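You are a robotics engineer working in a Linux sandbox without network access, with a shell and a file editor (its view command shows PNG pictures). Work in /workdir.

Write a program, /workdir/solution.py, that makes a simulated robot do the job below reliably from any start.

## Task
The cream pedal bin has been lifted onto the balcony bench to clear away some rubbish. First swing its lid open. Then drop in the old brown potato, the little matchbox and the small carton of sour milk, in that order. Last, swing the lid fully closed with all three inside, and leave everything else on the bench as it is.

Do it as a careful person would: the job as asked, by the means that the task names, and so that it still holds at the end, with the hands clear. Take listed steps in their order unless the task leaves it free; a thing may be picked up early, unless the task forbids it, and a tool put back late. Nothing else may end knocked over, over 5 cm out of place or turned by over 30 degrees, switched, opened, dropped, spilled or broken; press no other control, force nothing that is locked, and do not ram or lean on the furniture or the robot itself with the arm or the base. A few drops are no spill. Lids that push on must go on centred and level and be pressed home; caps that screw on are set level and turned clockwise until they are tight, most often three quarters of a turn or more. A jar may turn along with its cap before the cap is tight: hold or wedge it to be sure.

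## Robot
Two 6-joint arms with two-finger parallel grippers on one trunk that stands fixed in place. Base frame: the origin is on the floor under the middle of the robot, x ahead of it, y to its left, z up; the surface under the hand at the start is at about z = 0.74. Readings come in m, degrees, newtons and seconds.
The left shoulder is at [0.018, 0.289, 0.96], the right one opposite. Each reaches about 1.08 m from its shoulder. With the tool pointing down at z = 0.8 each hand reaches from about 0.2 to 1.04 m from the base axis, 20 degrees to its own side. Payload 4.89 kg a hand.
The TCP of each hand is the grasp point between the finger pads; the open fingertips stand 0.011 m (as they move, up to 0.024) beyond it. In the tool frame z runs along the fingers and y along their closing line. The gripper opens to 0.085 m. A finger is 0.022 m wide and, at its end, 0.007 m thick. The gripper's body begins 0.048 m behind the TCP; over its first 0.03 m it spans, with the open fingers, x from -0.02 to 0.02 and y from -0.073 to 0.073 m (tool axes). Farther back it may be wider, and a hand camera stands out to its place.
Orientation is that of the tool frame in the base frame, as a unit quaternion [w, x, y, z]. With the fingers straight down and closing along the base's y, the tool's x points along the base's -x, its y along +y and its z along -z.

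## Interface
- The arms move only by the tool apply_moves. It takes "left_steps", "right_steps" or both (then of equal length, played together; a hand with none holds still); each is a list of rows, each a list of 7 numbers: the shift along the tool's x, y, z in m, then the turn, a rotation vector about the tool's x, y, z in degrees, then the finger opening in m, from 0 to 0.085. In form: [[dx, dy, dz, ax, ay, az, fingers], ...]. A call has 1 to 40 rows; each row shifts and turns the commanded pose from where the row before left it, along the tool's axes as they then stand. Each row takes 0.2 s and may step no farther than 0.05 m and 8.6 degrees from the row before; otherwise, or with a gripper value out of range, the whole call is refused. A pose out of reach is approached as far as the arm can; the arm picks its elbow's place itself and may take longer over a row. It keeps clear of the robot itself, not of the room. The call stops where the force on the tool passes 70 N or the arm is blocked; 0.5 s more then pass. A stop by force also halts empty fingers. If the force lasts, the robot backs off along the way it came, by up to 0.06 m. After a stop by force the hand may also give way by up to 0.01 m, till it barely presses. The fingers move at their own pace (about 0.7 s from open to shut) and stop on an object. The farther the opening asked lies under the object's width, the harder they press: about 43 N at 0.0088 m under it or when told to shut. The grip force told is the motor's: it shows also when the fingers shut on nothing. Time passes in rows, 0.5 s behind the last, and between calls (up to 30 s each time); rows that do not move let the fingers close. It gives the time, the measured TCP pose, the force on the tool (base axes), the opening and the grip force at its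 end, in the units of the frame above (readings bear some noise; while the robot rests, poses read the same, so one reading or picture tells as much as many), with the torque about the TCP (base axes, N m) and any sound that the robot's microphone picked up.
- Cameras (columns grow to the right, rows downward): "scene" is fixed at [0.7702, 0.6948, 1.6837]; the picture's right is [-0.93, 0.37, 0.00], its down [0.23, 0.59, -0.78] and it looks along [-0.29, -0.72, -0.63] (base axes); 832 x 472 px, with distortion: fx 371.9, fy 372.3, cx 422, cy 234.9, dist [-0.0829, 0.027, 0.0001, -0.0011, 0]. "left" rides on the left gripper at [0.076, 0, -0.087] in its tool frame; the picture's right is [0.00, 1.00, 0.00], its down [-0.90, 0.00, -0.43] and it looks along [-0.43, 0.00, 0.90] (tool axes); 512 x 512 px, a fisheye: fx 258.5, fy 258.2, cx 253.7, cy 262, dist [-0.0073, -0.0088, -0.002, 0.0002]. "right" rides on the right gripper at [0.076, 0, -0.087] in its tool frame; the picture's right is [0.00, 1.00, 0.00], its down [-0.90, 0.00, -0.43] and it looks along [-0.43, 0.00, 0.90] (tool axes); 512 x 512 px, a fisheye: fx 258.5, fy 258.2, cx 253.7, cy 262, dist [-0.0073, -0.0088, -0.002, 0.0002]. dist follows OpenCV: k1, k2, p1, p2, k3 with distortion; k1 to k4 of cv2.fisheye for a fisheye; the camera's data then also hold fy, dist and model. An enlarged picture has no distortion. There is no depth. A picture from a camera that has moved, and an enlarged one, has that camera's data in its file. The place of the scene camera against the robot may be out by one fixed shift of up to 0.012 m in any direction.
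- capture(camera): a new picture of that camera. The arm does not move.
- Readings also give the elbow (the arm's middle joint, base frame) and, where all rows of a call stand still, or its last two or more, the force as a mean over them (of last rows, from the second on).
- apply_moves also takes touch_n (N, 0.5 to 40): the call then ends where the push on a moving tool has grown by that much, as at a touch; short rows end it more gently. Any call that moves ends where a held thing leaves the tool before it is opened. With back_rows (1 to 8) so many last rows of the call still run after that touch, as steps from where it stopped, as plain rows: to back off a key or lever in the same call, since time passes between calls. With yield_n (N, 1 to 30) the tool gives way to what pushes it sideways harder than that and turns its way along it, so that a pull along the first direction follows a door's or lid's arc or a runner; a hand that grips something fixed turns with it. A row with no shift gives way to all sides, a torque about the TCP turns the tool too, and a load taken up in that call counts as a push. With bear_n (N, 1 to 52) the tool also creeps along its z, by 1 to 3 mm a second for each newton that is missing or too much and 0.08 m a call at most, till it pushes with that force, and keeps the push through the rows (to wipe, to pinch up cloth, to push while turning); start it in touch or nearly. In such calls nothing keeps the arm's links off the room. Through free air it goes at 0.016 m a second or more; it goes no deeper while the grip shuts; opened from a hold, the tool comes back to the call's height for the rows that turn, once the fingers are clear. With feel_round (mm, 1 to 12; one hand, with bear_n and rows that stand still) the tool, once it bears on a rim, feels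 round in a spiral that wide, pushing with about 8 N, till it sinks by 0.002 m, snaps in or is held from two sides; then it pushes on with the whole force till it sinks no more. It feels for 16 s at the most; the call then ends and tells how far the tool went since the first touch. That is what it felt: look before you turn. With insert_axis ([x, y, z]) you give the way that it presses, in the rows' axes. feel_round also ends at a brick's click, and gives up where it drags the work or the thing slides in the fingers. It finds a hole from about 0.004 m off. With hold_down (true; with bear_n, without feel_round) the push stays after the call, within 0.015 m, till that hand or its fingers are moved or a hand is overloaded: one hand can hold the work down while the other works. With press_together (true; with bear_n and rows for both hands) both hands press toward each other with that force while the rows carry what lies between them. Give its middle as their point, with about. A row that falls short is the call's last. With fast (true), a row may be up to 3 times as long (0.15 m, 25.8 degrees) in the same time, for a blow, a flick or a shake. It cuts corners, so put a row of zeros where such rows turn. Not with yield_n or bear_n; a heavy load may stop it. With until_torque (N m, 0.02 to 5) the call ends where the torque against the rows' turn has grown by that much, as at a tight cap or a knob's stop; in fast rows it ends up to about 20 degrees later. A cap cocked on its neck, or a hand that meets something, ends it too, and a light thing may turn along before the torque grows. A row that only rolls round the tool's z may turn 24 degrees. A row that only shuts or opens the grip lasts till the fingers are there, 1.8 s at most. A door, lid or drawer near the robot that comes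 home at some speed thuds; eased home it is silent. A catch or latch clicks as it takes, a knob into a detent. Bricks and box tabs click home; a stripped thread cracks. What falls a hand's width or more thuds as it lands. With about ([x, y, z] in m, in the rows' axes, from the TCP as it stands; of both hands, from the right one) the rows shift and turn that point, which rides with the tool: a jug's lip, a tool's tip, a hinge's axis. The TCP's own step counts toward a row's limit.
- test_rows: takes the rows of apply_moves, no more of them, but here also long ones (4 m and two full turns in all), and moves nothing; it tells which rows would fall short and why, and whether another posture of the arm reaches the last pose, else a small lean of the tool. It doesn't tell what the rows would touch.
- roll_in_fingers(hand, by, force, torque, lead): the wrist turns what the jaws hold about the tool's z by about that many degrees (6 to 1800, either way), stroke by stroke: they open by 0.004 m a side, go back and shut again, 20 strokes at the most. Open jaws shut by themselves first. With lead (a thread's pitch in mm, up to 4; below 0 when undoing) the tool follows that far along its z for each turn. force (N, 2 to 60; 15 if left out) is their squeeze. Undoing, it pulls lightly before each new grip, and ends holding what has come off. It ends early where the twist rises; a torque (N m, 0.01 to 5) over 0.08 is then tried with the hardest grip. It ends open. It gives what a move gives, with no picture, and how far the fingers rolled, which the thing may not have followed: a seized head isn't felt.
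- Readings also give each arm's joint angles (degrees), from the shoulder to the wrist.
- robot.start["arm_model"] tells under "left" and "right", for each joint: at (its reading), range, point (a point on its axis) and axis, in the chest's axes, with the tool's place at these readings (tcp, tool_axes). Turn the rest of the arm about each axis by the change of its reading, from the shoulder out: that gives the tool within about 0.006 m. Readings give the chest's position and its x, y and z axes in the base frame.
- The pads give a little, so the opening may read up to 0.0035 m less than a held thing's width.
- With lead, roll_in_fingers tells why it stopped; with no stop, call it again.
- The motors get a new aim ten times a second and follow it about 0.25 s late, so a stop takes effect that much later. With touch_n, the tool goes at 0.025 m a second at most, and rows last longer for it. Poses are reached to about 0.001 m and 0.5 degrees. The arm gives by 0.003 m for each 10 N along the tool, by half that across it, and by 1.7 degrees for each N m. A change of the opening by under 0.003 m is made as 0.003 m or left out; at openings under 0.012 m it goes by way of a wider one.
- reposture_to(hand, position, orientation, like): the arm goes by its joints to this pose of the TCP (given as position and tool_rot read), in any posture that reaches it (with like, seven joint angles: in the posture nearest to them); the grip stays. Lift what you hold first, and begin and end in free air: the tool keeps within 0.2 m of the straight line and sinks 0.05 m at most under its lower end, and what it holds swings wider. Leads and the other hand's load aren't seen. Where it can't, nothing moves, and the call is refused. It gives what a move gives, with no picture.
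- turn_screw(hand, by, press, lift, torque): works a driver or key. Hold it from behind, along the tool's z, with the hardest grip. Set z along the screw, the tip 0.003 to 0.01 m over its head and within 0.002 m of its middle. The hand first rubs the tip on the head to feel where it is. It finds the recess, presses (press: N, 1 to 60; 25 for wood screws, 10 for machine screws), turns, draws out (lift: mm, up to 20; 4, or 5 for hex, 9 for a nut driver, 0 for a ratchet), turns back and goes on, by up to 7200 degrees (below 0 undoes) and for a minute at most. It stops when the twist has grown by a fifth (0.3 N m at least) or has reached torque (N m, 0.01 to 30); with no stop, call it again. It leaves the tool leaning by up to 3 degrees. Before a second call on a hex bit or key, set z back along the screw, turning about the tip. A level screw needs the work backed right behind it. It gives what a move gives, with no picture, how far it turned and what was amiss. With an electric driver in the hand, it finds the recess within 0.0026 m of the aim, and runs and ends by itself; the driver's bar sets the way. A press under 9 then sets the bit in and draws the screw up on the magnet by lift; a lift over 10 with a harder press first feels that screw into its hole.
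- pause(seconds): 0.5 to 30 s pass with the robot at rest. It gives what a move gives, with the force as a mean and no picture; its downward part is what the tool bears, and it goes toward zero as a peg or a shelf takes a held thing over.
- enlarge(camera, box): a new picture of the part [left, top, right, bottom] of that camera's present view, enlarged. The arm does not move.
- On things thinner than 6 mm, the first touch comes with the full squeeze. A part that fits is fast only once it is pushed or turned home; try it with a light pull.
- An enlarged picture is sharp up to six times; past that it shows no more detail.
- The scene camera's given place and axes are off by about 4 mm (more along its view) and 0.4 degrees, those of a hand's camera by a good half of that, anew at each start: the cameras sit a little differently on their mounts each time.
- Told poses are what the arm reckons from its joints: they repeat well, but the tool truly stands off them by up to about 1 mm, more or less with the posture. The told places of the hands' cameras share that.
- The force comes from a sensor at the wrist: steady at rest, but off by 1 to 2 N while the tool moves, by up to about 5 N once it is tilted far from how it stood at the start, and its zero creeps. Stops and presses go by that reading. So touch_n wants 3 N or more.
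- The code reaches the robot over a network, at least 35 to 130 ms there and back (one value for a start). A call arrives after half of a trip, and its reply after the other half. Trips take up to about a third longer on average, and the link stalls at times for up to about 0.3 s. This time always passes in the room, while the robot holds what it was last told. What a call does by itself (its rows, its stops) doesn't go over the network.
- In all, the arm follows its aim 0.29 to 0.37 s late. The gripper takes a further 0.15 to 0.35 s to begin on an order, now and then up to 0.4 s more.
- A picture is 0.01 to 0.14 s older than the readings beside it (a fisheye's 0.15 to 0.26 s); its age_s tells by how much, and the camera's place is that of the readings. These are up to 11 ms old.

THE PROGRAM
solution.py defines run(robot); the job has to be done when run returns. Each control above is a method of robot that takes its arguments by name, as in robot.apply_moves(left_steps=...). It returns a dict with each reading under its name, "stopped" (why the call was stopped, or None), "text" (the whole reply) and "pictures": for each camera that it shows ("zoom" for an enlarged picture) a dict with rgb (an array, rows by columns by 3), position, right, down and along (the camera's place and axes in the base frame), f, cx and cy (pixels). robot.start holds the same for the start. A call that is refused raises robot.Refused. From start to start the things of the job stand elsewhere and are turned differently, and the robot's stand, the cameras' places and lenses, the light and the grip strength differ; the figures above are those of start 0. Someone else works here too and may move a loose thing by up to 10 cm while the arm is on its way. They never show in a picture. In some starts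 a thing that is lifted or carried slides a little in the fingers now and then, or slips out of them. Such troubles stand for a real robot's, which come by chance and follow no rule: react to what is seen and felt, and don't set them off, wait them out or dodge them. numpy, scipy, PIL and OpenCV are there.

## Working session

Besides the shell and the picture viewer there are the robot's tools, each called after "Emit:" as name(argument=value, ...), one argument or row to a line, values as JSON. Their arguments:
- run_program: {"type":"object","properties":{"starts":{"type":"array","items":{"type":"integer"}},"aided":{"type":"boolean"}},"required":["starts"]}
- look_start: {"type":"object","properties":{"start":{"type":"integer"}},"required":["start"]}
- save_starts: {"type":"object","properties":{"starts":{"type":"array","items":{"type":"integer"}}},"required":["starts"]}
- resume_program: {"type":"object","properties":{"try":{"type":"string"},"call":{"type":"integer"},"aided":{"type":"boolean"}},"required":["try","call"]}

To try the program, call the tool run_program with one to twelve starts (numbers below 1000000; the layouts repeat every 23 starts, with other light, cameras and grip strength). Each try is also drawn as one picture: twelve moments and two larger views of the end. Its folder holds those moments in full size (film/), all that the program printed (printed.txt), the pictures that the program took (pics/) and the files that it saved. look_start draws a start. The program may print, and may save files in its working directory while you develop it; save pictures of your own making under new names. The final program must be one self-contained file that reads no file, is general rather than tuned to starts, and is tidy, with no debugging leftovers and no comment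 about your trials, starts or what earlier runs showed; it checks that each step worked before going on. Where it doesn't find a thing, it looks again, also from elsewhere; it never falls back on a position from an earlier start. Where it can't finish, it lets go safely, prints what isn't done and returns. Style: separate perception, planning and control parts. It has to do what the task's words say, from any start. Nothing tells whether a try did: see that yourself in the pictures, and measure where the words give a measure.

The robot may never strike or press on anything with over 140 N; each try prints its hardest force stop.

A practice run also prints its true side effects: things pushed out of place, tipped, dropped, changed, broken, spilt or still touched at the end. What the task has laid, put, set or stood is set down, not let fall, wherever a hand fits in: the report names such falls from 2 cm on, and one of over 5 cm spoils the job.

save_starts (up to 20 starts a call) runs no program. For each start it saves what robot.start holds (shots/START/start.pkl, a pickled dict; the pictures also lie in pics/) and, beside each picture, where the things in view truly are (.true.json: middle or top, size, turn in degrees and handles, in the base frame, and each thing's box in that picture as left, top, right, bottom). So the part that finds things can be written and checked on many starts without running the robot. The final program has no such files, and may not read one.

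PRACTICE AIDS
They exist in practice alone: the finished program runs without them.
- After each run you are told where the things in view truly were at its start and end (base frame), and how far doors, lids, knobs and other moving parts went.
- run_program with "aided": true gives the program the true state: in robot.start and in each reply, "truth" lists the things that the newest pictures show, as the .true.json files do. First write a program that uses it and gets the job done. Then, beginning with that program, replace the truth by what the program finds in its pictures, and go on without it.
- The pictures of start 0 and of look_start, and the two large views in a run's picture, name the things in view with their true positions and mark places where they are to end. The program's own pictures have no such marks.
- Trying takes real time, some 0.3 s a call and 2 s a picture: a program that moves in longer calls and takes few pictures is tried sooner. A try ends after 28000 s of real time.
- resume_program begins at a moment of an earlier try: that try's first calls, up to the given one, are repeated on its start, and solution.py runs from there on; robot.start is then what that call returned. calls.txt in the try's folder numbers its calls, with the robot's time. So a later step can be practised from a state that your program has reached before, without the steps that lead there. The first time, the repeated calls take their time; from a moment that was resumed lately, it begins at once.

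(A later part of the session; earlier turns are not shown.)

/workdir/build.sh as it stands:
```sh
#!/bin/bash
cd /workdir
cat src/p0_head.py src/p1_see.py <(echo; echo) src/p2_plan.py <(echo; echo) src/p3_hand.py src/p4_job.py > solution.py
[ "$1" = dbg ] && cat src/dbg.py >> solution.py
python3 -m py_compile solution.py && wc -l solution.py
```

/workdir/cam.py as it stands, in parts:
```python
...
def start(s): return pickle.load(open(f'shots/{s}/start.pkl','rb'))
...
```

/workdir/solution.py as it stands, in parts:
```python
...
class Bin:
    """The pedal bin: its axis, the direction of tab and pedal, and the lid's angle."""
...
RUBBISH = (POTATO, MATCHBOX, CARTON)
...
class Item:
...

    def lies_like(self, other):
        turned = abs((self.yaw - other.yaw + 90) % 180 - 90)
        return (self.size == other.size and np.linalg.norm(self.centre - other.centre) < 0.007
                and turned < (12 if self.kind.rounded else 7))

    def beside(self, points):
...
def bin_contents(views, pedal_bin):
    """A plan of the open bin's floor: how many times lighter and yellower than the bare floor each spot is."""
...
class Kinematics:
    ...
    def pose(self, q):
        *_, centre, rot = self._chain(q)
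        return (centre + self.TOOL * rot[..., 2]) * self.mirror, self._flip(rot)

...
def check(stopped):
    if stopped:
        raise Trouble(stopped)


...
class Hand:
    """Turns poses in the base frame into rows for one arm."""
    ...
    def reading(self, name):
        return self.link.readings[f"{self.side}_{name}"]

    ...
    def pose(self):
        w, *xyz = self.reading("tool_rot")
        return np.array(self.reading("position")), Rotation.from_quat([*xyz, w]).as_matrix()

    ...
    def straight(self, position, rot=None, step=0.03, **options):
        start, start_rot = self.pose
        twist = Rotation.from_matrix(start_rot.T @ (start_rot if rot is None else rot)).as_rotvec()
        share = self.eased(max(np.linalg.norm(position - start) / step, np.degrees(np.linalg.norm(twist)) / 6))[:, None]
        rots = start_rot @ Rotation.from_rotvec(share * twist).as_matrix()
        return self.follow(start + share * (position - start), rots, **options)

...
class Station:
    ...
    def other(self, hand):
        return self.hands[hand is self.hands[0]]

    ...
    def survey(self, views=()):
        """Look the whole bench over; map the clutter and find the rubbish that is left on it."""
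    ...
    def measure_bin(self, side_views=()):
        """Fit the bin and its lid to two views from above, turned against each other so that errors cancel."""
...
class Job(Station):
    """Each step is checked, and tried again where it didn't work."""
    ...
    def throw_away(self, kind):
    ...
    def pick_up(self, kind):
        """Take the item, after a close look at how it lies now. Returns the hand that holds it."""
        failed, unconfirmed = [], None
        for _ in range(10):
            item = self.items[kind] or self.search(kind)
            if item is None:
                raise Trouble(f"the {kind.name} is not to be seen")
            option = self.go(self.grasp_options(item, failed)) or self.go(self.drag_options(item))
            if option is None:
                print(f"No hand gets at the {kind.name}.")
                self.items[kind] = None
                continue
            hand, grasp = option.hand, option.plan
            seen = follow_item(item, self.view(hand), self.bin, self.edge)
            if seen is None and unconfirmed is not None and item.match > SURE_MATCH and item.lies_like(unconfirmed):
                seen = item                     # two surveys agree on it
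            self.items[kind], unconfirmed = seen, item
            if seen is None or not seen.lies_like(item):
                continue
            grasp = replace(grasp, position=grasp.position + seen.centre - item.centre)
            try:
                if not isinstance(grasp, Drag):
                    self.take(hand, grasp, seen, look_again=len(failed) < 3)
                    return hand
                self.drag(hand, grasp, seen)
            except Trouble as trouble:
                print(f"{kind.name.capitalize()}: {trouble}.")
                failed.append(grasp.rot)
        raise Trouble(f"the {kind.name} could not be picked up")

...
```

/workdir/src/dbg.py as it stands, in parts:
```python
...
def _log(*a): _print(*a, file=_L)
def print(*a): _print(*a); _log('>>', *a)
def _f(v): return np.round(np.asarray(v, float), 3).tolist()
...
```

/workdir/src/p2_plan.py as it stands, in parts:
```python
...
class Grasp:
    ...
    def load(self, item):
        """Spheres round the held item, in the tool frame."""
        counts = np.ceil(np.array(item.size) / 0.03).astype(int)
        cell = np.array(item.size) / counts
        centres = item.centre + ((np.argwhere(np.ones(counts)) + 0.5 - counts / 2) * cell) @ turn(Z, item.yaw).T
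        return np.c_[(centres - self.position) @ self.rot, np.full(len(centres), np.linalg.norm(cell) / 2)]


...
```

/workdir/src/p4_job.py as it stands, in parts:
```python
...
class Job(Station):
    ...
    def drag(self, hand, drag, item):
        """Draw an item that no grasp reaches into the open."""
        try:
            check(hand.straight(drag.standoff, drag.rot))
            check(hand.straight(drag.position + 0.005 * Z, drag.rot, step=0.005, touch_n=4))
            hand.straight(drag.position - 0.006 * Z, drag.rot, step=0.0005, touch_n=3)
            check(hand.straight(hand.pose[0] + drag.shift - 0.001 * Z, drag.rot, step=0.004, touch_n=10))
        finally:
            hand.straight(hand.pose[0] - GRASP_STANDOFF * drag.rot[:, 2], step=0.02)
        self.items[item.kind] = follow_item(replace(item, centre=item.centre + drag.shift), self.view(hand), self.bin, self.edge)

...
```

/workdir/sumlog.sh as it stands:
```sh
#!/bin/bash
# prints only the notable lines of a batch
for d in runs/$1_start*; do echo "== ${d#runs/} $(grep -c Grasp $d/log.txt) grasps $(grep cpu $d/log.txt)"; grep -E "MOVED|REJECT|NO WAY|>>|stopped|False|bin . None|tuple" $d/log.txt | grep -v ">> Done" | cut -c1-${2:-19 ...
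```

Emit:
run_program(
  starts=[9,23,24,25,26,27,28,29,30,32,33,34],
  aided=true,
)

```text
start 9: the program ran to its end; ended at 370 s after 105 calls; force stops 0; side effects: none; picture: runs/014_start9/film.png
truly, at the start (base frame, m): pedal bin lid middle [0.636, 0.129, 1.103], turned to -0.0 degrees (shut 0.0, open 94.0); potato middle [0.476, -0.107, 0.766], turned -38.0 degrees; pedal bin middle [0.637, 0.129, 0.912], turned -73.0 degrees; matches box middle [0.614, 0.356, 0.748], turned 115.0 degrees; milk box middle [0.315, -0.291, 0.795], turned -93.0 degrees
truly, at the end (base frame, m): pedal bin lid middle [0.636, 0.129, 1.103], turned to -0.0 degrees (shut 0.0, open 94.0); pedal bin middle [0.637, 0.129, 0.912], turned -73.0 degrees; stone bean mill runner stone middle [0.6, -0.8, 0.941], turned to 0.0 degrees (shut 0.0, open 360.0)
truly, parts that move: pedal bin lid turns from 0 (shut) to 94 (open) degrees: -0 at the start, -0 to 94 on the way, -0 at the end; peg ring fifth ring peg turns from 0 (shut) to 24 (open) degrees: -0 at the start, -0 to -0 on the way, -0 at the end; peg ring sixth ring peg turns from 0 (shut) to 24 (open) degrees: -0 at the start, -0 to -0 on the way, -0 at the end; peg ring fourth ring peg turns from 0 (shut) to 24 (open) degrees: -0 at the start, -0 to -0 on the way, -0 at the end; stone bean mill runner stone turns from 0 (shut) to 360 (open) degrees: 0 at the start, 0 to 0 on the way, 0 at the end; pedal turns from 0 (shut) to 6 (open) degrees: -0 at the start, -0 to -0 on the way, -0 at the end; second balcony window slides from 0 (shut) to 588 (open) mm: 0 at the start, 0 to 0 on the way, 0 at the end; iron heat dial turns from 0 (shut) to 270 (open) degrees: 0 at the start, 0 to 0 on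 the way, 0 at the end
Done: all three are in the bin and its lid is shut.

start 23: the program ran to its end; ended at 391 s after 113 calls; force stops 0; side effects: none; picture: runs/014_start23/film.png
truly, at the start (base frame, m): pedal bin lid middle [0.635, 0.092, 1.103], turned to -0.0 degrees (shut 0.0, open 94.0); potato middle [0.381, -0.046, 0.766], turned -112.0 degrees; pedal bin middle [0.635, 0.091, 0.912], turned 155.0 degrees; matches box middle [0.539, 0.3, 0.748], turned 17.0 degrees; milk box middle [0.408, -0.277, 0.795], turned 80.0 degrees
truly, at the end (base frame, m): pedal bin lid middle [0.635, 0.092, 1.103], turned to -0.0 degrees (shut 0.0, open 94.0); pedal bin middle [0.635, 0.091, 0.912], turned 155.0 degrees; stone bean mill runner stone middle [0.55, -0.8, 0.941], turned to 0.0 degrees (shut 0.0, open 360.0); iron heat dial middle [0.43, 0.545, 0.819], turned to 0.0 degrees (shut 0.0, open 270.0)
truly, parts that move: pedal bin lid turns from 0 (shut) to 94 (open) degrees: -0 at the start, -0 to 89.8 on the way, -0 at the end; peg ring fifth ring peg turns from 0 (shut) to 24 (open) degrees: -0 at the start, -0 to -0 on the way, -0 at the end; peg ring sixth ring peg turns from 0 (shut) to 24 (open) degrees: -0 at the start, -0 to -0 on the way, -0 at the end; peg ring seventh ring peg turns from 0 (shut) to 24 (open) degrees: -0 at the start, -0 to -0 on the way, -0 at the end; iron heat dial turns from 0 (shut) to 270 (open) degrees: 0 at the start, 0 to 0 on the way, 0 at the end; stone bean mill runner stone turns from 0 (shut) to 360 (open) degrees: 0 at the start, 0 to 0 on the way, 0 at the end; pedal turns from 0 (shut) to 6 (open) degrees: -0 at the start, -0 to -0 on the way, -0 at the end
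Matchbox: stopped in row 24 (left hand): the force on the tool changed by as much as was asked; the commanded pose now lies on the row's line, as far along as the tool got.
Done: all three are in the bin and its lid is shut.

start 24: the program ran to its end; ended at 491 s after 121 calls; force stops 0; side effects: none; picture: runs/014_start24/film.png
truly, at the start (base frame, m): pedal bin lid middle [0.687, 0.028, 1.103], turned to -0.0 degrees (shut 0.0, open 94.0); potato middle [0.457, -0.338, 0.766], turned 1.0 degrees; pedal bin middle [0.688, 0.029, 0.912], turned -28.0 degrees; matches box middle [0.406, 0.149, 0.748], turned -157.0 degrees; milk box middle [0.547, -0.476, 0.795], turned -167.0 degrees
truly, at the end (base frame, m): pedal bin lid middle [0.687, 0.028, 1.103], turned to -0.0 degrees (shut 0.0, open 94.0); pedal bin middle [0.688, 0.029, 0.912], turned -28.0 degrees; stone bean mill runner stone middle [0.55, -0.85, 0.941], turned to 0.0 degrees (shut 0.0, open 360.0)
truly, parts that move: pedal bin lid turns from 0 (shut) to 94 (open) degrees: -0 at the start, -0 to 92.3 on the way, -0 at the end; peg ring sixth ring peg turns from 0 (shut) to 24 (open) degrees: -0 at the start, -0 to -0 on the way, -0 at the end; peg ring seventh ring peg turns from 0 (shut) to 24 (open) degrees: -0 at the start, -0 to -0 on the way, -0 at the end; stone bean mill runner stone turns from 0 (shut) to 360 (open) degrees: 0 at the start, 0 to 0 on the way, 0 at the end; peg ring fifth ring peg turns from 0 (shut) to 24 (open) degrees: -0 at the start, -0 to -0 on the way, -0 at the end; second balcony window slides from 0 (shut) to 588 (open) mm: -0 at the start, -0 to -0 on the way, 0 at the end; pedal turns from 0 (shut) to 6 (open) degrees: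 -0 at the start, -0 to -0 on the way, -0 at the end; iron heat dial turns from 0 (shut) to 270 (open) degrees: 0 at the start, 0 to 0 on the way, 0 at the end
Done: all three are in the bin and its lid is shut.

start 25: the program ran to its end; ended at 400 s after 106 calls; force stops 0; side effects: none; picture: runs/014_start25/film.png
truly, at the start (base frame, m): pedal bin lid middle [0.652, 0.069, 1.103], turned to -0.0 degrees (shut 0.0, open 94.0); potato middle [0.373, 0.003, 0.766], turned 59.0 degrees; pedal bin middle [0.653, 0.069, 0.912], turned -94.0 degrees; matches box middle [0.403, 0.267, 0.748], turned -148.0 degrees; milk box middle [0.483, -0.269, 0.795], turned 43.0 degrees
truly, at the end (base frame, m): pedal bin lid middle [0.652, 0.069, 1.103], turned to -0.0 degrees (shut 0.0, open 94.0); pedal bin middle [0.653, 0.069, 0.912], turned -94.0 degrees; peg ring fifth ring peg middle [0.504, 0.87, 1.305], turned to -0.0 degrees (shut 0.0, open 24.0); peg ring sixth ring peg middle [0.585, 0.84, 1.305], turned to -0.0 degrees (shut 0.0, open 24.0); peg ring seventh ring peg middle [0.668, 0.864, 1.305], turned to -0.0 degrees (shut 0.0, open 24.0); stone bean mill runner stone middle [0.55, -0.85, 0.941], turned to 0.0 degrees (shut 0.0, open 360.0); peg ring middle [0.59, 0.98, 1.457], turned 90.0 degrees
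truly, parts that move: pedal bin lid turns from 0 (shut) to 94 (open) degrees: -0 at the start, -0 to 94 on the way, -0 at the end; peg ring fifth ring peg turns from 0 (shut) to 24 (open) degrees: -0 at the start, -0 to -0 on the way, -0 at the end; peg ring sixth ring peg turns from 0 (shut) to 24 (open) degrees: -0 at the start, -0 to -0 on the way, -0 at the end; peg ring seventh ring peg turns from 0 (shut) to 24 (open) degrees: -0 at the start, -0 to -0 on the way, -0 at the end; stone bean mill runner stone turns from 0 (shut) to 360 (open) degrees: 0 at the start, 0 to 0 on the way, 0 at the end; pedal turns from 0 (shut) to 6 (open) degrees: -0 at the start, -0 to -0 on the way, -0 at the end; second balcony window slides from 0 (shut) to 588 (open) mm: 0 at the start, 0 to 0 on the way, 0 at the end; iron heat dial turns from 0 (shut) to 270 (open) degrees: 0 at the start, 0 to 0 on the way, 0 at the end
Done: all three are in the bin and its lid is shut.

start 26: the program ran to its end; ended at 390 s after 103 calls; force stops 0; side effects: none; picture: runs/014_start26/film.png
truly, at the start (base frame, m): pedal bin lid middle [0.686, 0.165, 1.103], turned to -0.0 degrees (shut 0.0, open 94.0); potato middle [0.282, 0.052, 0.766], turned -125.0 degrees; pedal bin middle [0.685, 0.164, 0.912], turned 147.0 degrees; matches box middle [0.377, 0.387, 0.748], turned -64.0 degrees; milk box middle [0.447, -0.124, 0.795], turned 159.0 degrees
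truly, at the end (base frame, m): pedal bin lid middle [0.686, 0.165, 1.103], turned to -0.0 degrees (shut 0.0, open 94.0); pedal bin middle [0.685, 0.164, 0.912], turned 147.0 degrees; stone bean mill runner stone middle [0.55, -0.75, 0.941], turned to 0.0 degrees (shut 0.0, open 360.0); stone bean mill middle [0.522, -0.758, 0.906], turned -90.0 degrees
truly, parts that move: pedal bin lid turns from 0 (shut) to 94 (open) degrees: -0 at the start, -0 to 90.8 on the way, -0 at the end; peg ring fifth ring peg turns from 0 (shut) to 24 (open) degrees: -0 at the start, -0 to -0 on the way, -0 at the end; peg ring sixth ring peg turns from 0 (shut) to 24 (open) degrees: -0 at the start, -0 to -0 on the way, -0 at the end; iron heat dial turns from 0 (shut) to 270 (open) degrees: 0 at the start, 0 to 0 on the way, 0 at the end; stone bean mill runner stone turns from 0 (shut) to 360 (open) degrees: 0 at the start, 0 to 0 on the way, 0 at the end; pedal turns from 0 (shut) to 6 (open) degrees: -0 at the start, -0 to -0 on the way, -0 at the end
Done: all three are in the bin and its lid is shut.

start 27: the program ran to its end; ended at 394 s after 108 calls; force stops 0; side effects: none; picture: runs/014_start27/film.png
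truly, at the start (base frame, m): pedal bin lid middle [0.558, 0.147, 1.103], turned to -0.0 degrees (shut 0.0, open 94.0); potato middle [0.527, -0.127, 0.766], turned 80.0 degrees; pedal bin middle [0.559, 0.147, 0.912], turned -85.0 degrees; matches box middle [0.616, 0.373, 0.748], turned -131.0 degrees; milk box middle [0.503, -0.272, 0.795], turned 157.0 degrees
truly, at the end (base frame, m): pedal bin lid middle [0.558, 0.147, 1.103], turned to -0.0 degrees (shut 0.0, open 94.0); pedal bin middle [0.559, 0.147, 0.912], turned -85.0 degrees
truly, parts that move: pedal bin lid turns from 0 (shut) to 94 (open) degrees: -0 at the start, -0 to 94 on the way, -0 at the end; peg ring fifth ring peg turns from 0 (shut) to 24 (open) degrees: -0 at the start, -0 to -0 on the way, -0 at the end; peg ring sixth ring peg turns from 0 (shut) to 24 (open) degrees: -0 at the start, -0 to -0 on the way, -0 at the end; peg ring fourth ring peg turns from 0 (shut) to 24 (open) degrees: -0 at the start, -0 to -0 on the way, -0 at the end; peg ring seventh ring peg turns from 0 (shut) to 24 (open) degrees: -0 at the start, -0 to -0 on the way, -0 at the end; pedal turns from 0 (shut) to 6 (open) degrees: -0 at the start, -0 to -0 on the way, -0 at the end; second balcony window slides from 0 (shut) to 588 (open) mm: 0 at the start, 0 to 0 on the way, 0 at the end; iron heat dial turns from 0 (shut) to 270 (open) degrees: 0 at the start, 0 to 0 on the way, 0 at the end
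Done: all three are in the bin and its lid is shut.

start 28: the program ran to its end; ended at 386 s after 104 calls; force stops 0; side effects: none; picture: runs/014_start28/film.png
truly, at the start (base frame, m): pedal bin lid middle [0.783, 0.049, 1.103], turned to -0.0 degrees (shut 0.0, open 94.0); potato middle [0.45, -0.141, 0.766], turned 76.0 degrees; pedal bin middle [0.783, 0.048, 0.912], turned -170.0 degrees; matches box middle [0.597, 0.269, 0.748], turned 111.0 degrees; milk box middle [0.523, -0.303, 0.795], turned -57.0 degrees
truly, at the end (base frame, m): pedal bin lid middle [0.783, 0.049, 1.103], turned to -0.0 degrees (shut 0.0, open 94.0); pedal bin middle [0.783, 0.048, 0.912], turned -170.0 degrees
truly, parts that move: pedal bin lid turns from 0 (shut) to 94 (open) degrees: -0 at the start, -0 to 94 on the way, -0 at the end; peg ring fifth ring peg turns from 0 (shut) to 24 (open) degrees: -0 at the start, -0 to -0 on the way, -0 at the end; peg ring sixth ring peg turns from 0 (shut) to 24 (open) degrees: -0 at the start, -0 to -0 on the way, -0 at the end; iron heat dial turns from 0 (shut) to 270 (open) degrees: 0 at the start, 0 to 0 on the way, 0 at the end; pedal turns from 0 (shut) to 6 (open) degrees: -0 at the start, -0 to -0 on the way, -0 at the end
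Done: all three are in the bin and its lid is shut.

start 29: the program ran to its end; ended at 396 s after 108 calls; force stops 0; side effects: none; picture: runs/014_start29/film.png
truly, at the start (base frame, m): pedal bin lid middle [0.624, 0.109, 1.103], turned to -0.0 degrees (shut 0.0, open 94.0); potato middle [0.398, -0.087, 0.766], turned 78.0 degrees; pedal bin middle [0.624, 0.11, 0.912], turned -4.0 degrees; matches box middle [0.597, 0.324, 0.748], turned -13.0 degrees; milk box middle [0.297, -0.283, 0.795], turned 163.0 degrees
truly, at the end (base frame, m): pedal bin lid middle [0.624, 0.109, 1.103], turned to -0.0 degrees (shut 0.0, open 94.0); pedal bin middle [0.624, 0.11, 0.912], turned -4.0 degrees; stone bean mill runner stone middle [0.55, -0.8, 0.941], turned to 0.0 degrees (shut 0.0, open 360.0); iron heat dial middle [0.43, 0.545, 0.819], turned to 0.0 degrees (shut 0.0, open 270.0)
truly, parts that move: pedal bin lid turns from 0 (shut) to 94 (open) degrees: -0 at the start, -0 to 91.5 on the way, -0 at the end; peg ring sixth ring peg turns from 0 (shut) to 24 (open) degrees: -0 at the start, -0 to -0 on the way, -0 at the end; peg ring seventh ring peg turns from 0 (shut) to 24 (open) degrees: -0 at the start, -0 to -0 on the way, -0 at the end; iron heat dial turns from 0 (shut) to 270 (open) degrees: 0 at the start, 0 to 0 on the way, 0 at the end; stone bean mill runner stone turns from 0 (shut) to 360 (open) degrees: 0 at the start, 0 to 0 on the way, 0 at the end; pedal turns from 0 (shut) to 6 (open) degrees: -0 at the start, -0 to -0 on the way, -0 at the end
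Done: all three are in the bin and its lid is shut.

start 30: the program ran to its end; ended at 373 s after 106 calls; force stops 0; side effects: none; picture: runs/014_start30/film.png
truly, at the start (base frame, m): pedal bin lid middle [0.538, 0.085, 1.103], turned to -0.0 degrees (shut 0.0, open 94.0); potato middle [0.558, -0.13, 0.766], turned -94.0 degrees; pedal bin middle [0.537, 0.085, 0.912], turned 101.0 degrees; matches box middle [0.409, 0.341, 0.748], turned 85.0 degrees; milk box middle [0.494, -0.289, 0.795], turned -23.0 degrees
truly, at the end (base frame, m): pedal bin lid middle [0.538, 0.085, 1.103], turned to -0.0 degrees (shut 0.0, open 94.0); pedal bin middle [0.537, 0.085, 0.912], turned 101.0 degrees; peg ring fifth ring peg middle [0.553, 0.92, 1.305], turned to -0.0 degrees (shut 0.0, open 24.0); peg ring sixth ring peg middle [0.635, 0.89, 1.305], turned to -0.0 degrees (shut 0.0, open 24.0); stone bean mill runner stone middle [0.6, -0.8, 0.941], turned to 0.0 degrees (shut 0.0, open 360.0)
truly, parts that move: pedal bin lid turns from 0 (shut) to 94 (open) degrees: -0 at the start, -0 to 91.6 on the way, -0 at the end; peg ring fifth ring peg turns from 0 (shut) to 24 (open) degrees: -0 at the start, -0 to -0 on the way, -0 at the end; peg ring sixth ring peg turns from 0 (shut) to 24 (open) degrees: -0 at the start, -0 to -0 on the way, -0 at the end; stone bean mill runner stone turns from 0 (shut) to 360 (open) degrees: 0 at the start, 0 to 0 on the way, 0 at the end; pedal turns from 0 (shut) to 6 (open) degrees: -0 at the start, -0 to -0 on the way, -0 at the end; iron heat dial turns from 0 (shut) to 270 (open) degrees: 0 at the start, 0 to 0 on the way, 0 at the end
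Done: all three are in the bin and its lid is shut.

start 32: the program ran to its end; ended at 389 s after 105 calls; force stops 0; side effects: none; picture: runs/014_start32/film.png
truly, at the start (base frame, m): pedal bin lid middle [0.636, 0.129, 1.103], turned to -0.0 degrees (shut 0.0, open 94.0); potato middle [0.476, -0.107, 0.766], turned -38.0 degrees; pedal bin middle [0.637, 0.129, 0.912], turned -73.0 degrees; matches box middle [0.614, 0.356, 0.748], turned 115.0 degrees; milk box middle [0.315, -0.291, 0.795], turned -93.0 degrees
truly, at the end (base frame, m): pedal bin lid middle [0.636, 0.129, 1.103], turned to -0.0 degrees (shut 0.0, open 94.0); pedal bin middle [0.637, 0.129, 0.912], turned -73.0 degrees; stone bean mill runner stone middle [0.6, -0.8, 0.941], turned to 0.0 degrees (shut 0.0, open 360.0)
truly, parts that move: pedal bin lid turns from 0 (shut) to 94 (open) degrees: -0 at the start, -0 to 94 on the way, -0 at the end; peg ring sixth ring peg turns from 0 (shut) to 24 (open) degrees: -0 at the start, -0 to -0 on the way, -0 at the end; stone bean mill runner stone turns from 0 (shut) to 360 (open) degrees: 0 at the start, 0 to 0 on the way, 0 at the end; pedal turns from 0 (shut) to 6 (open) degrees: -0 at the start, -0 to -0 on the way, -0 at the end; second balcony window slides from 0 (shut) to 588 (open) mm: 0 at the start, 0 to 0 on the way, 0 at the end; iron heat dial turns from 0 (shut) to 270 (open) degrees: 0 at the start, 0 to 0 on the way, 0 at the end
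Done: all three are in the bin and its lid is shut.

start 33: the program ran to its end; ended at 430 s after 111 calls; force stops 0; side effects: none; picture: runs/014_start33/film.png
truly, at the start (base frame, m): pedal bin lid middle [0.699, 0.122, 1.103], turned to -0.0 degrees (shut 0.0, open 94.0); potato middle [0.361, 0.053, 0.766], turned 97.0 degrees; pedal bin middle [0.699, 0.123, 0.912], turned 6.0 degrees; matches box middle [0.584, 0.403, 0.748], turned 61.0 degrees; milk box middle [0.304, -0.205, 0.795], turned 71.0 degrees
truly, at the end (base frame, m): pedal bin lid middle [0.699, 0.122, 1.103], turned to -0.0 degrees (shut 0.0, open 94.0); pedal bin middle [0.699, 0.123, 0.912], turned 6.0 degrees; stone bean mill runner stone middle [0.6, -0.75, 0.941], turned to 0.0 degrees (shut 0.0, open 360.0)
truly, parts that move: pedal bin lid turns from 0 (shut) to 94 (open) degrees: -0 at the start, -0 to 94 on the way, -0 at the end; peg ring sixth ring peg turns from 0 (shut) to 24 (open) degrees: -0 at the start, -0 to -0 on the way, -0 at the end; iron heat dial turns from 0 (shut) to 270 (open) degrees: 0 at the start, 0 to 0 on the way, 0 at the end; stone bean mill runner stone turns from 0 (shut) to 360 (open) degrees: 0 at the start, 0 to 0 on the way, 0 at the end; pedal turns from 0 (shut) to 6 (open) degrees: -0 at the start, -0 to -0 on the way, -0 at the end
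Done: all three are in the bin and its lid is shut.

start 34: the program ran to its end; ended at 412 s after 114 calls; force stops 0; side effects: none; picture: runs/014_start34/film.png
truly, at the start (base frame, m): pedal bin lid middle [0.736, 0.155, 1.103], turned to -0.0 degrees (shut 0.0, open 94.0); potato middle [0.508, -0.042, 0.766], turned 32.0 degrees; pedal bin middle [0.736, 0.154, 0.912], turned 178.0 degrees; matches box middle [0.372, 0.394, 0.748], turned 172.0 degrees; milk box middle [0.544, -0.228, 0.795], turned -14.0 degrees
truly, at the end (base frame, m): pedal bin lid middle [0.736, 0.155, 1.103], turned to -0.0 degrees (shut 0.0, open 94.0); pedal bin middle [0.736, 0.154, 0.912], turned 178.0 degrees; stone bean mill runner stone middle [0.6, -0.75, 0.941], turned to 0.0 degrees (shut 0.0, open 360.0); iron heat dial middle [0.48, 0.595, 0.819], turned to 0.0 degrees (shut 0.0, open 270.0)
truly, parts that move: pedal bin lid turns from 0 (shut) to 94 (open) degrees: -0 at the start, -0 to 90.7 on the way, -0 at the end; peg ring fifth ring peg turns from 0 (shut) to 24 (open) degrees: -0 at the start, -0 to -0 on the way, -0 at the end; peg ring sixth ring peg turns from 0 (shut) to 24 (open) degrees: -0 at the start, -0 to -0 on the way, -0 at the end; iron heat dial turns from 0 (shut) to 270 (open) degrees: 0 at the start, 0 to 0 on the way, 0 at the end; stone bean mill runner stone turns from 0 (shut) to 360 (open) degrees: 0 at the start, 0 to 0 on the way, 0 at the end; pedal turns from 0 (shut) to 6 (open) degrees: -0 at the start, -0 to -0 on the way, -0 at the end
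Done: all three are in the bin and its lid is shut.
```

```bash
cd /workdir; ./sumlog.sh 014 200 | grep -vE "MOVED (potato|matches box) .*0\.7[79][0-9]*\] .*tcp .*0\.9[0-9]*\]" | head -50; grep -h " last " runs/014*/log.txt | awk '{print $6}' | sort | head -5 | tr '\n' ' '; echo; grep -B6 -A8 "Matchbox: stopped" runs/014_start23/log.txt | cut -c1-170; sed -n '17,24p' runs/014_start9/log.txt | cut -c1-160
```

```text
== 014_start23 6 grasps cpu 60
   #57 MOVED matches box [0.539, 0.3, 0.748] 17.0 -> [0.582, 0.254, 0.748] 14.0 0 tcp [0.537, 0.3, 0.772] [0.36, -0.62, 1.25]
   #57 stopped in row 24 (left hand): the force on the tool changed by as much as was asked; the  [] [0.5373, 0.3002, 0.7725] [0.3598, -0.6203, 1.2498]
>> Matchbox: stopped in row 24 (left hand): the force on the tool changed by as much as was asked; the commanded pose now lies on the row's line, as far along as the tool got.
== 014_start24 3 grasps cpu 53
== 014_start25 3 grasps cpu 54
== 014_start26 4 grasps cpu 56
== 014_start27 3 grasps cpu 53
== 014_start28 3 grasps cpu 43
== 014_start29 3 grasps cpu 48
   #86 MOVED matches box [0.653, 0.128, 0.782] -73.0 -> [0.655, 0.183, 0.782] -86.0 90 tcp [0.362, 0.621, 1.251] [0.608, 0.107, 0.98]
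== 014_start30 4 grasps cpu 46
== 014_start32 4 grasps cpu 57
== 014_start33 3 grasps cpu 48
   #87 MOVED potato [0.643, 0.11, 0.792] -81.0 -> [0.644, 0.104, 0.792] -81.0 43 tcp [0.359, 0.619, 1.252] [0.661, 0.093, 1.218]
== 014_start34 7 grasps cpu 58
== 014_start9 4 grasps cpu 55
'm0.44', 'm0.60', 'm0.61', 'm0.62', 'm0.63', 
bin 2 [0.633, 0.091, 65.0, 91.0] ('err', [-2.3, -0.4, 0.0, 1.2])
  added True 1090
  #54 Grasp left merit 0.045 tilt 0 w 0.036 o 0.066
  close matchbox ([0.537, 0.3, 0.748], 18, 'm0.91', ([-2.0, 0.0, 0.0], 1)) 
   #57 MOVED matches box [0.539, 0.3, 0.748] 17.0 -> [0.582, 0.254, 0.748] 14.0 0 tcp [0.537, 0.3, 0.772] [0.36, -0.62, 1.25]
   #57 stopped in row 24 (left hand): the force on the tool changed by as much as was asked; the  [] [0.5373, 0.3002, 0.7725] [0.3598, -0.6203, 1.2498]
>> Matchbox: stopped in row 24 (left hand): the force on the tool changed by as much as was asked; the commanded pose now lies on the row's line, as far along as the tool
  #60 Grasp left merit 0.043 tilt 23 w 0.036 o 0.066
  close matchbox ([0.581, 0.253, 0.748], 13, 'm0.89', ([-1.0, -1.0, 0.0], -1)) 
  #62 Grasp left merit 0.022 tilt 32 w 0.036 o 0.066
  close matchbox ([0.581, 0.253, 0.748], 13, 'm0.88', ([-1.0, -1.0, 0.0], -1)) 
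  last ([0.579, 0.253, 0.748], 13, 'm0.75', ([-3.0, -1.0, 0.0], -1))
  #67 grip True ask 0.0290 0.0371 31.1
  #69 Drop left merit 0.142 [0.628, 0.117, 0.939]
  #72 release 0.0364 23.2 [-0.5, 0.1, 0.1]
  added True 1045
  #56 Grasp left merit 0.041 tilt 8 w 0.055 o 0.085
  close matchbox ([0.613, 0.357, 0.748], 114, 'm0.85', ([-1.0, 1.0, 0.0], -1)) 
  last ([0.611, 0.355, 0.748], 114, 'm0.81', ([-3.0, -1.0, 0.0], -1))
  #61 grip True ask 0.0480 0.0544 12.9
  #63 Drop left merit 0.151 [0.634, 0.152, 0.92]
  #66 release 0.0544 13.0 [0.1, -0.3, 0.6]
   #67  ['heard: thud'] [0.6331, 0.1523, 0.9205] [0.3572, -0.6188, 1.2494]
```

```bash
cd /workdir && for d in runs/01[34]_*; do tac $d/log.txt | sed '/Swing/q' | grep -c heard; done | tr '\n' ' '; echo; grep -E "Grasp|close|last|grip" runs/014_start34/log.txt | cut -c1-130; grep -h " last " runs/014*/log.txt | grep m0.44; grep -h "grip True" runs/01[34]*/log.txt | awk '{print $5,$6,$7}' | sort -n | awk '{printf "%s/%s/%s  ",$1,$2,$3}'; python3 - <<'EOF'
import pickle
s=pickle.load(open('/workdir/shots/0/start.pkl','rb')); print(list(s.keys())); print(s['arm_model']['left']['point'][0],s['arm_model']['right']['point'][0],s['chest position'])
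EOF
```

```text
0 0 0 0 0 0 0 0 0 0 1 0 0 0 0 0 0 0 0 0 0 0 0 
  #34 Grasp left merit 0.044 tilt 0 w 0.058 o 0.085
  close potato ([0.506, -0.046, 0.766], 21, 'm0.94', ([-2.0, -4.0, 0.0], -11)) 
  last ([0.502, -0.044, 0.766], 21, 'm0.83', ([-6.0, -2.0, 0.0], -11))
  #39 grip True ask 0.0460 0.0572 38.0
  #53 Grasp left merit 0.041 tilt 15 w 0.036 o 0.066
  close matchbox ([0.371, 0.39, 0.748], -9, 'm0.87', ([-1.0, -4.0, 0.0], -1)) 
  last ([0.373, 0.39, 0.748], -9, 'm0.82', ([1.0, -4.0, 0.0], -1))
  #58 grip True ask 0.0290 0.0352 23.3
  #73 Grasp left merit 0.038 tilt 0 w 0.060 o 0.085
  close milk carton ([0.548, -0.226, 0.795], 168, 'm0.93', ([4.0, 2.0, 0.0], 2)) 
  #75 Grasp left merit 0.035 tilt 4 w 0.040 o 0.070
  close milk carton ([0.542, -0.233, 0.795], 165, 'm0.98', ([-2.0, -5.0, 0.0], -1)) 
  #77 Grasp left merit 0.037 tilt 15 w 0.060 o 0.085
  close milk carton ([0.548, -0.226, 0.795], 165, 'm0.93', ([4.0, 2.0, 0.0], -1)) 
  #79 Grasp left merit 0.033 tilt 8 w 0.040 o 0.070
  close milk carton ([0.541, -0.233, 0.795], 165, 'm0.97', ([-3.0, -5.0, 0.0], -1)) 
  #81 Grasp left merit 0.039 tilt 8 w 0.060 o 0.085
  close milk carton ([0.539, -0.227, 0.795], 165, 'm0.94', ([-5.0, 1.0, 0.0], -1)) 
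  last ([0.541, -0.227, 0.795], 165, 'm0.63', ([-3.0, 1.0, 0.0], -1))
  #86 grip True ask 0.0530 0.058 21.6
  last ([0.443, -0.329, 0.766], 162, 'm0.44', ([-14.0, 9.0, 0.0], -19))
0.0290/0.0348/27.0  0.0290/0.0351/25.4  0.0290/0.0351/29.4  0.0290/0.0351/33.7  0.0290/0.0352/22.6  0.0290/0.0352/23.3  0.0290/0.0352/25.4  0.0290/0.0353/23.5  0.0290/0.0353/26.3  0.0290/0.0355/14.4  0.0290/0.0355/17.9  0.0290/0.0355/20.5  0.0290/0.0356/15.2  0.0290/0.0356/19.5  0.0290/0.0356/21.1  0.0290/0.0356/25.8  0.0290/0.0359/27.7  0.0290/0.0361/24.9  0.0290/0.0371/31.1  0.0330/0.0364/23.9  0.0330/0.0376/25.8  0.0330/0.0383/24.8  0.0330/0.0383/28.5  0.0330/0.0384/23.0  0.0330/0.0384/25.0  0.0330/0.0385/21.9  0.0330/0.0387/32.4  0.0330/0.0388/19.7  0.0330/0.0389/17.5  0.0330/0.0389/20.2  0.0330/0.0389/25.2  0.0330/0.0415/19.5  0.0330/0.0419/33.5  0.0330/0.0425/31.3  0.0330/0.0428/19.0  0.0460/0.0559/27.0  0.0460/0.0559/37.5  0.0460/0.056/18.3  0.0460/0.056/23.8  0.0460/0.0563/19.7  0.0460/0.0563/38.2  0.0460/0.0564/29.1  0.0460/0.0564/31.8  0.0460/0.0567/33.2  0.0460/0.0569/21.7  0.0460/0.0571/28.0  0.0460/0.0572/38.0  0.0460/0.0572/43.5  0.0460/0.0573/39.5  0.0460/0.0576/43.7  0.0460/0.0578/41.0  0.0460/0.058/37.0  0.0460/0.0583/22.0  0.0460/0.0587/39.7  0.0480/0.0544/12.9  0.0480/0.0547/21.8  0.0480/0.0548/25.3  0.0500/0.0568/29.4  0.0530/0.058/19.2  0.0530/0.058/21.6  0.0530/0.0581/18.9  0.0530/0.0581/20.2  0.0530/0.0584/18.4  0.0530/0.0589/15.6  0.0530/0.0595/27.0  0.0530/0.0608/28.9  0.0530/0.0608/32.1  0.0571/0.0624/11.1  0.0571/0.0685/37.5  0.0571/0.0716/25.7  0.0571/0.0716/30.6  ['stopped', 'text', 'clock', 'left_position', 'left_tool_rot', 'left_ft_force', 'left_wrist_torque', 'left_width', 'left_grasp_force', 'left_joint angles', 'left_elbow', 'right_position', 'right_tool_rot',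 'right_ft_force', 'right_wrist_torque', 'right_width', 'right_grasp_force', 'right_joint angles', 'right_elbow', 'chest position', 'chest axes', 'pictures', 'arm_model']
[0.06, 0.42, 0.0] [0.06, -0.42, 0.0] [-0.0001, -0.0002, 0.96]
```

```bash
cd /workdir && python3 - <<'EOF'
def sub(path, old, new):
    s=open(path).read(); assert s.count(old)==1, (path, old[:60], s.count(old)); open(path,'w').write(s.replace(old,new))
P0,P1,P2,P3,P4=('src/%s.py'%n for n in ('p0_head','p1_see','p2_plan','p3_hand','p4_job'))
sub(P0,'''    def lies_like(self, other):
        turned = abs((self.yaw - other.yaw + 90) % 180 - 90)
        return (self.size == other.size and np.linalg.norm(self.centre - other.centre) < 0.007
                and turned < (12 if self.kind.rounded else 7))
''','''    def lies_like(self, other, leeway=1.0):
        turned = abs((self.yaw - other.yaw + 90) % 180 - 90)
        return (self.size == other.size and np.linalg.norm(self.centre - other.centre) < 0.007 * leeway
                and turned < (12 if self.kind.rounded else 7) * leeway)
''')
sub(P4,'''        failed, unconfirmed = [], None
        for _ in range(10):''','''        failed, unconfirmed = [], None
        for attempt in range(12):''')
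sub(P4,"if seen is None or not seen.lies_like(item):","if seen is None or not seen.lies_like(item, min(1 + 0.4 * attempt, 2.0)):")
sub(P4,"item.lies_like(unconfirmed):","item.lies_like(unconfirmed, 2.0):")
EOF
cat > src/resume.py <<'EOF'

# ---- resume harness
_dbg_run = run
def run(robot):
    st = dict(robot.start); st.setdefault('chest position', [0, 0, .96])
    st['arm_model'] = {'left': {'point': [[.06, .42, 0]]}, 'right': {'point': [[.06, -.42, 0]]}}
    class R:
        start = st
        def __getattr__(self, n): return getattr(robot, n)
    def do(self, steps):
        self.edge, self.bin = RESUME['edge'], Bin(*RESUME['bin'])
        for k in RUBBISH[:RESUME['first']]: del self.items[k]
        for h in self.hands: h.opening = min(h.reading('width'), .085)
        for h in self.hands:
            if h.pose[0][2] < 1.2: h.straight(h.pose[0] - 0.12 * h.pose[1][:, 2]); h.straight(np.r_[h.pose[0][:2], 1.2] - 0.1 * X)
        self.survey(); self.contents = bin_contents(self.measure_bin(), self.bin)
        for kind in RUBBISH[RESUME['first']:RESUME['last']]:
            self.throw_away(kind); del self.items[kind]
        steps.clear()
    Job.do = do
    _dbg_run(R())
EOF
./build.sh dbg && (echo "RESUME = dict(edge=.266, bin=(.637,.129,197.,94.), first=1, last=2)"; cat src/resume.py) >> solution.py
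```

```text
1742 solution.py
```

Emit:
resume_program(
  try="runs/013_start9",
  call=66,
  aided=true,
)

```text
start 9: the program ran to its end; ended at 387 s after 51 calls; force stops 0; side effects: none; picture: runs/015_start9/film.png
truly, at the start (base frame, m): pedal bin lid middle [0.636, 0.129, 1.103], turned to -0.0 degrees (shut 0.0, open 94.0); potato middle [0.476, -0.107, 0.766], turned -38.0 degrees; pedal bin middle [0.637, 0.129, 0.912], turned -73.0 degrees; matches box middle [0.614, 0.356, 0.748], turned 115.0 degrees; milk box middle [0.315, -0.291, 0.795], turned -93.0 degrees
truly, at the end (base frame, m): pedal bin lid middle [0.779, 0.172, 1.214], turned to 94.0 degrees (shut 0.0, open 94.0); potato middle [0.612, 0.126, 0.79], turned 9.0 degrees; pedal bin middle [0.637, 0.129, 0.912], turned -73.0 degrees; matches box middle [0.666, 0.208, 0.772], turned 126.0 degrees; milk box middle [0.315, -0.291, 0.795], turned -93.0 degrees; stone bean mill runner stone middle [0.6, -0.8, 0.941], turned to 0.0 degrees (shut 0.0, open 360.0)
truly, parts that move: pedal bin lid turns from 0 (shut) to 94 (open) degrees: -0 at the start, -0 to 94 on the way, 94 at the end; peg ring fifth ring peg turns from 0 (shut) to 24 (open) degrees: -0 at the start, -0 to -0 on the way, -0 at the end; peg ring sixth ring peg turns from 0 (shut) to 24 (open) degrees: -0 at the start, -0 to -0 on the way, -0 at the end; peg ring fourth ring peg turns from 0 (shut) to 24 (open) degrees: -0 at the start, -0 to -0 on the way, -0 at the end; stone bean mill runner stone turns from 0 (shut) to 360 (open) degrees: 0 at the start, 0 to 0 on the way, 0 at the end; peg ring seventh ring peg turns from 0 (shut) to 24 (open) degrees: -0 at the start, -0 to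 -0 on the way, -0 at the end; pedal turns from 0 (shut) to 6 (open) degrees: -0 at the start, -0 to -0 on the way, -0 at the end; second balcony window slides from 0 (shut) to 588 (open) mm: 0 at the start, 0 to 0 on the way, 0 at the end
Done: all three are in the bin and its lid is shut.
```

```bash
cd /workdir && cut -c1-200 runs/015_start9/log.txt
```

```text
  find matchbox 7 ([0.704, 0.324, 0.748], 114, 'm0.64', ([2.0, -2.0, 0.0], 0)) 
  find milk carton 7 ([0.313, -0.289, 0.795], 84, 'm0.81', ([-2.0, 2.0, 0.0], -3)) 
bin 2 [0.638, 0.129, 197.0, 94.0] ('err', [0.6, 0.4, 0.0, 0.0])
  #22 NO WAY
  #24 Drag left merit 0.019 tilt 27 w 0.000 o 0.000
  close matchbox ([0.7, 0.325, 0.748], 114, 'm0.82', ([-2.0, -1.0, 0.0], 0)) 
   #28 stopped in row 25 (left hand): the force on the tool changed by as much as was asked; the  [] [0.6916, 0.3162, 0.7783] [0.359, -0.6198, 1.2503]
   #29 MOVED matches box [0.702, 0.326, 0.748] 114.0 -> [0.659, 0.336, 0.748] 114.0 0 tcp [0.594, 0.333, 0.778] [0.359, -0.62, 1.25]
  close matchbox ([0.657, 0.334, 0.748], 113, 'm0.82', ([-2.0, -2.0, 0.0], -1)) 
  #31 dragged [-0.098, 0.017, 0.0]
  #32 Grasp left merit 0.025 tilt 24 w 0.055 o 0.085
  close matchbox ([0.66, 0.336, 0.748], 113, 'm0.88', ([1.0, 0.0, 0.0], -1)) 
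  last ([0.656, 0.336, 0.748], 113, 'm0.85', ([-3.0, 0.0, 0.0], -1))
  #37 grip True ask 0.0480 0.0556 13.6
  #39 Drop left merit 0.146 [0.634, 0.151, 0.932]
  #42 release 0.0556 12.9 [0.5, -0.1, 0.4]
   #43  ['heard: thud'] [0.6336, 0.1508, 0.9321] [0.359, -0.6198, 1.2503]
bin 2 [0.638, 0.13, 197.0, 94.0] ('err', [0.7, 0.7, 0.0, 0.0])
  added True 560
>> Done: all three are in the bin and its lid is shut.
cpu 21
```

```bash
cd /workdir && python3 - <<'EOF'
def sub(path, old, new):
    s=open(path).read(); assert s.count(old)==1, (path, old[:60], s.count(old)); open(path,'w').write(s.replace(old,new))
P4='src/p4_job.py'
sub(P4,'''            check(hand.straight(hand.pose[0] + drag.shift - 0.001 * Z, drag.rot, step=0.004, touch_n=10))
''','''            pressed = hand.pose[0] - 0.002 * Z
            check(hand.straight(pressed, drag.rot))
            check(hand.straight(pressed + drag.shift, drag.rot, step=0.004, touch_n=10))
''')
EOF
cat >> src/dbg.py <<'EOF'
_straight = Hand.straight
def _st(h, *a, **k):
    r = _straight(h, *a, **k)
    if h.opening == 0: _log('    shut-finger move', _f(h.pose[0]), h.reading('ft_force'))
    return r
Hand.straight = _st
EOF
./build.sh dbg && (echo "RESUME = dict(edge=.266, bin=(.637,.129,197.,94.), first=1, last=2)"; cat src/resume.py) >> solution.py
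```

```text
1750 solution.py
```

Emit:
resume_program(
  try="runs/013_start9",
  call=66,
  aided=true,
)

```text
start 9: the program ran to its end; ended at 521 s after 96 calls; force stops 0; side effects: none; picture: runs/016_start9/film.png
truly, at the start (base frame, m): pedal bin lid middle [0.636, 0.129, 1.103], turned to -0.0 degrees (shut 0.0, open 94.0); potato middle [0.476, -0.107, 0.766], turned -38.0 degrees; pedal bin middle [0.637, 0.129, 0.912], turned -73.0 degrees; matches box middle [0.614, 0.356, 0.748], turned 115.0 degrees; milk box middle [0.315, -0.291, 0.795], turned -93.0 degrees
truly, at the end (base frame, m): pedal bin lid middle [0.779, 0.172, 1.214], turned to 94.0 degrees (shut 0.0, open 94.0); potato middle [0.612, 0.126, 0.79], turned 9.0 degrees; pedal bin middle [0.637, 0.129, 0.912], turned -73.0 degrees; matches box middle [0.656, 0.216, 0.772], turned 155.0 degrees; milk box middle [0.315, -0.291, 0.795], turned -93.0 degrees; stone bean mill runner stone middle [0.6, -0.8, 0.941], turned to 0.0 degrees (shut 0.0, open 360.0)
truly, parts that move: pedal bin lid turns from 0 (shut) to 94 (open) degrees: -0 at the start, -0 to 94 on the way, 94 at the end; iron heat dial turns from 0 (shut) to 270 (open) degrees: 0 at the start, 0 to 0 on the way, 0 at the end; pedal turns from 0 (shut) to 6 (open) degrees: -0 at the start, -0 to -0 on the way, -0 at the end; stone bean mill runner stone turns from 0 (shut) to 360 (open) degrees: 0 at the start, 0 to 0 on the way, 0 at the end
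Matchbox: stopped in row 24 (left hand): the arm was blocked (forearm on something outside); the commanded pose is now the measured one.
Matchbox: stopped in row 24 (left hand): the arm was blocked (forearm on something outside); the commanded pose is now the measured one.
Matchbox: stopped in row 8 (left hand): the force on the tool changed by as much as was asked; the commanded pose now lies on the row's line, as far along as the tool got.
Done: all three are in the bin and its lid is shut.
```

```bash
cd /workdir && cut -c1-170 runs/016_start9/log.txt | sed -n '4,22p'
```

```text
  #22 NO WAY
  #24 Drag left merit 0.017 tilt 32 w 0.000 o 0.000
  close matchbox ([0.701, 0.323, 0.748], 114, 'm0.83', ([-1.0, -3.0, 0.0], 0)) 
    shut-finger move [0.638, 0.335, 0.874] [1.4, -0.2, 0.2]
   #27 stopped in row 24 (left hand): the arm was blocked (forearm on something outside); the com [] [0.6898, 0.3124, 0.8054] [0.3607, -0.6202, 1.2501]
    shut-finger move [0.69, 0.312, 0.805] [1.2, -0.6, 0.1]
    shut-finger move [0.636, 0.332, 0.899] [1.8, -0.3, 0.0]
>> Matchbox: stopped in row 24 (left hand): the arm was blocked (forearm on something outside); the commanded pose is now the measured one.
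  #28 NO WAY
  #29 Drag left merit 0.019 tilt 32 w 0.000 o 0.000
  close matchbox ([0.701, 0.323, 0.748], 114, 'm0.83', ([-1.0, -3.0, 0.0], 0)) 
    shut-finger move [0.638, 0.335, 0.874] [1.0, -0.1, 0.1]
    shut-finger move [0.691, 0.316, 0.791] [1.4, 0.3, 0.0]
   #33 stopped in row 4 (left hand): the arm was blocked (forearm on something outside); the comm [] [0.6901, 0.313, 0.8038] [0.3605, -0.6203, 1.25]
    shut-finger move [0.69, 0.313, 0.804] [1.0, 0.2, -0.2]
    shut-finger move [0.69, 0.313, 0.801] [1.3, -0.5, -0.1]
    shut-finger move [0.614, 0.378, 0.802] [1.7, -0.6, -0.6]
    shut-finger move [0.56, 0.397, 0.895] [1.3, 0.4, -0.3]
  close matchbox ([0.699, 0.323, 0.748], 113, 'm0.78', ([-3.0, -3.0, 0.0], -1)) 
```

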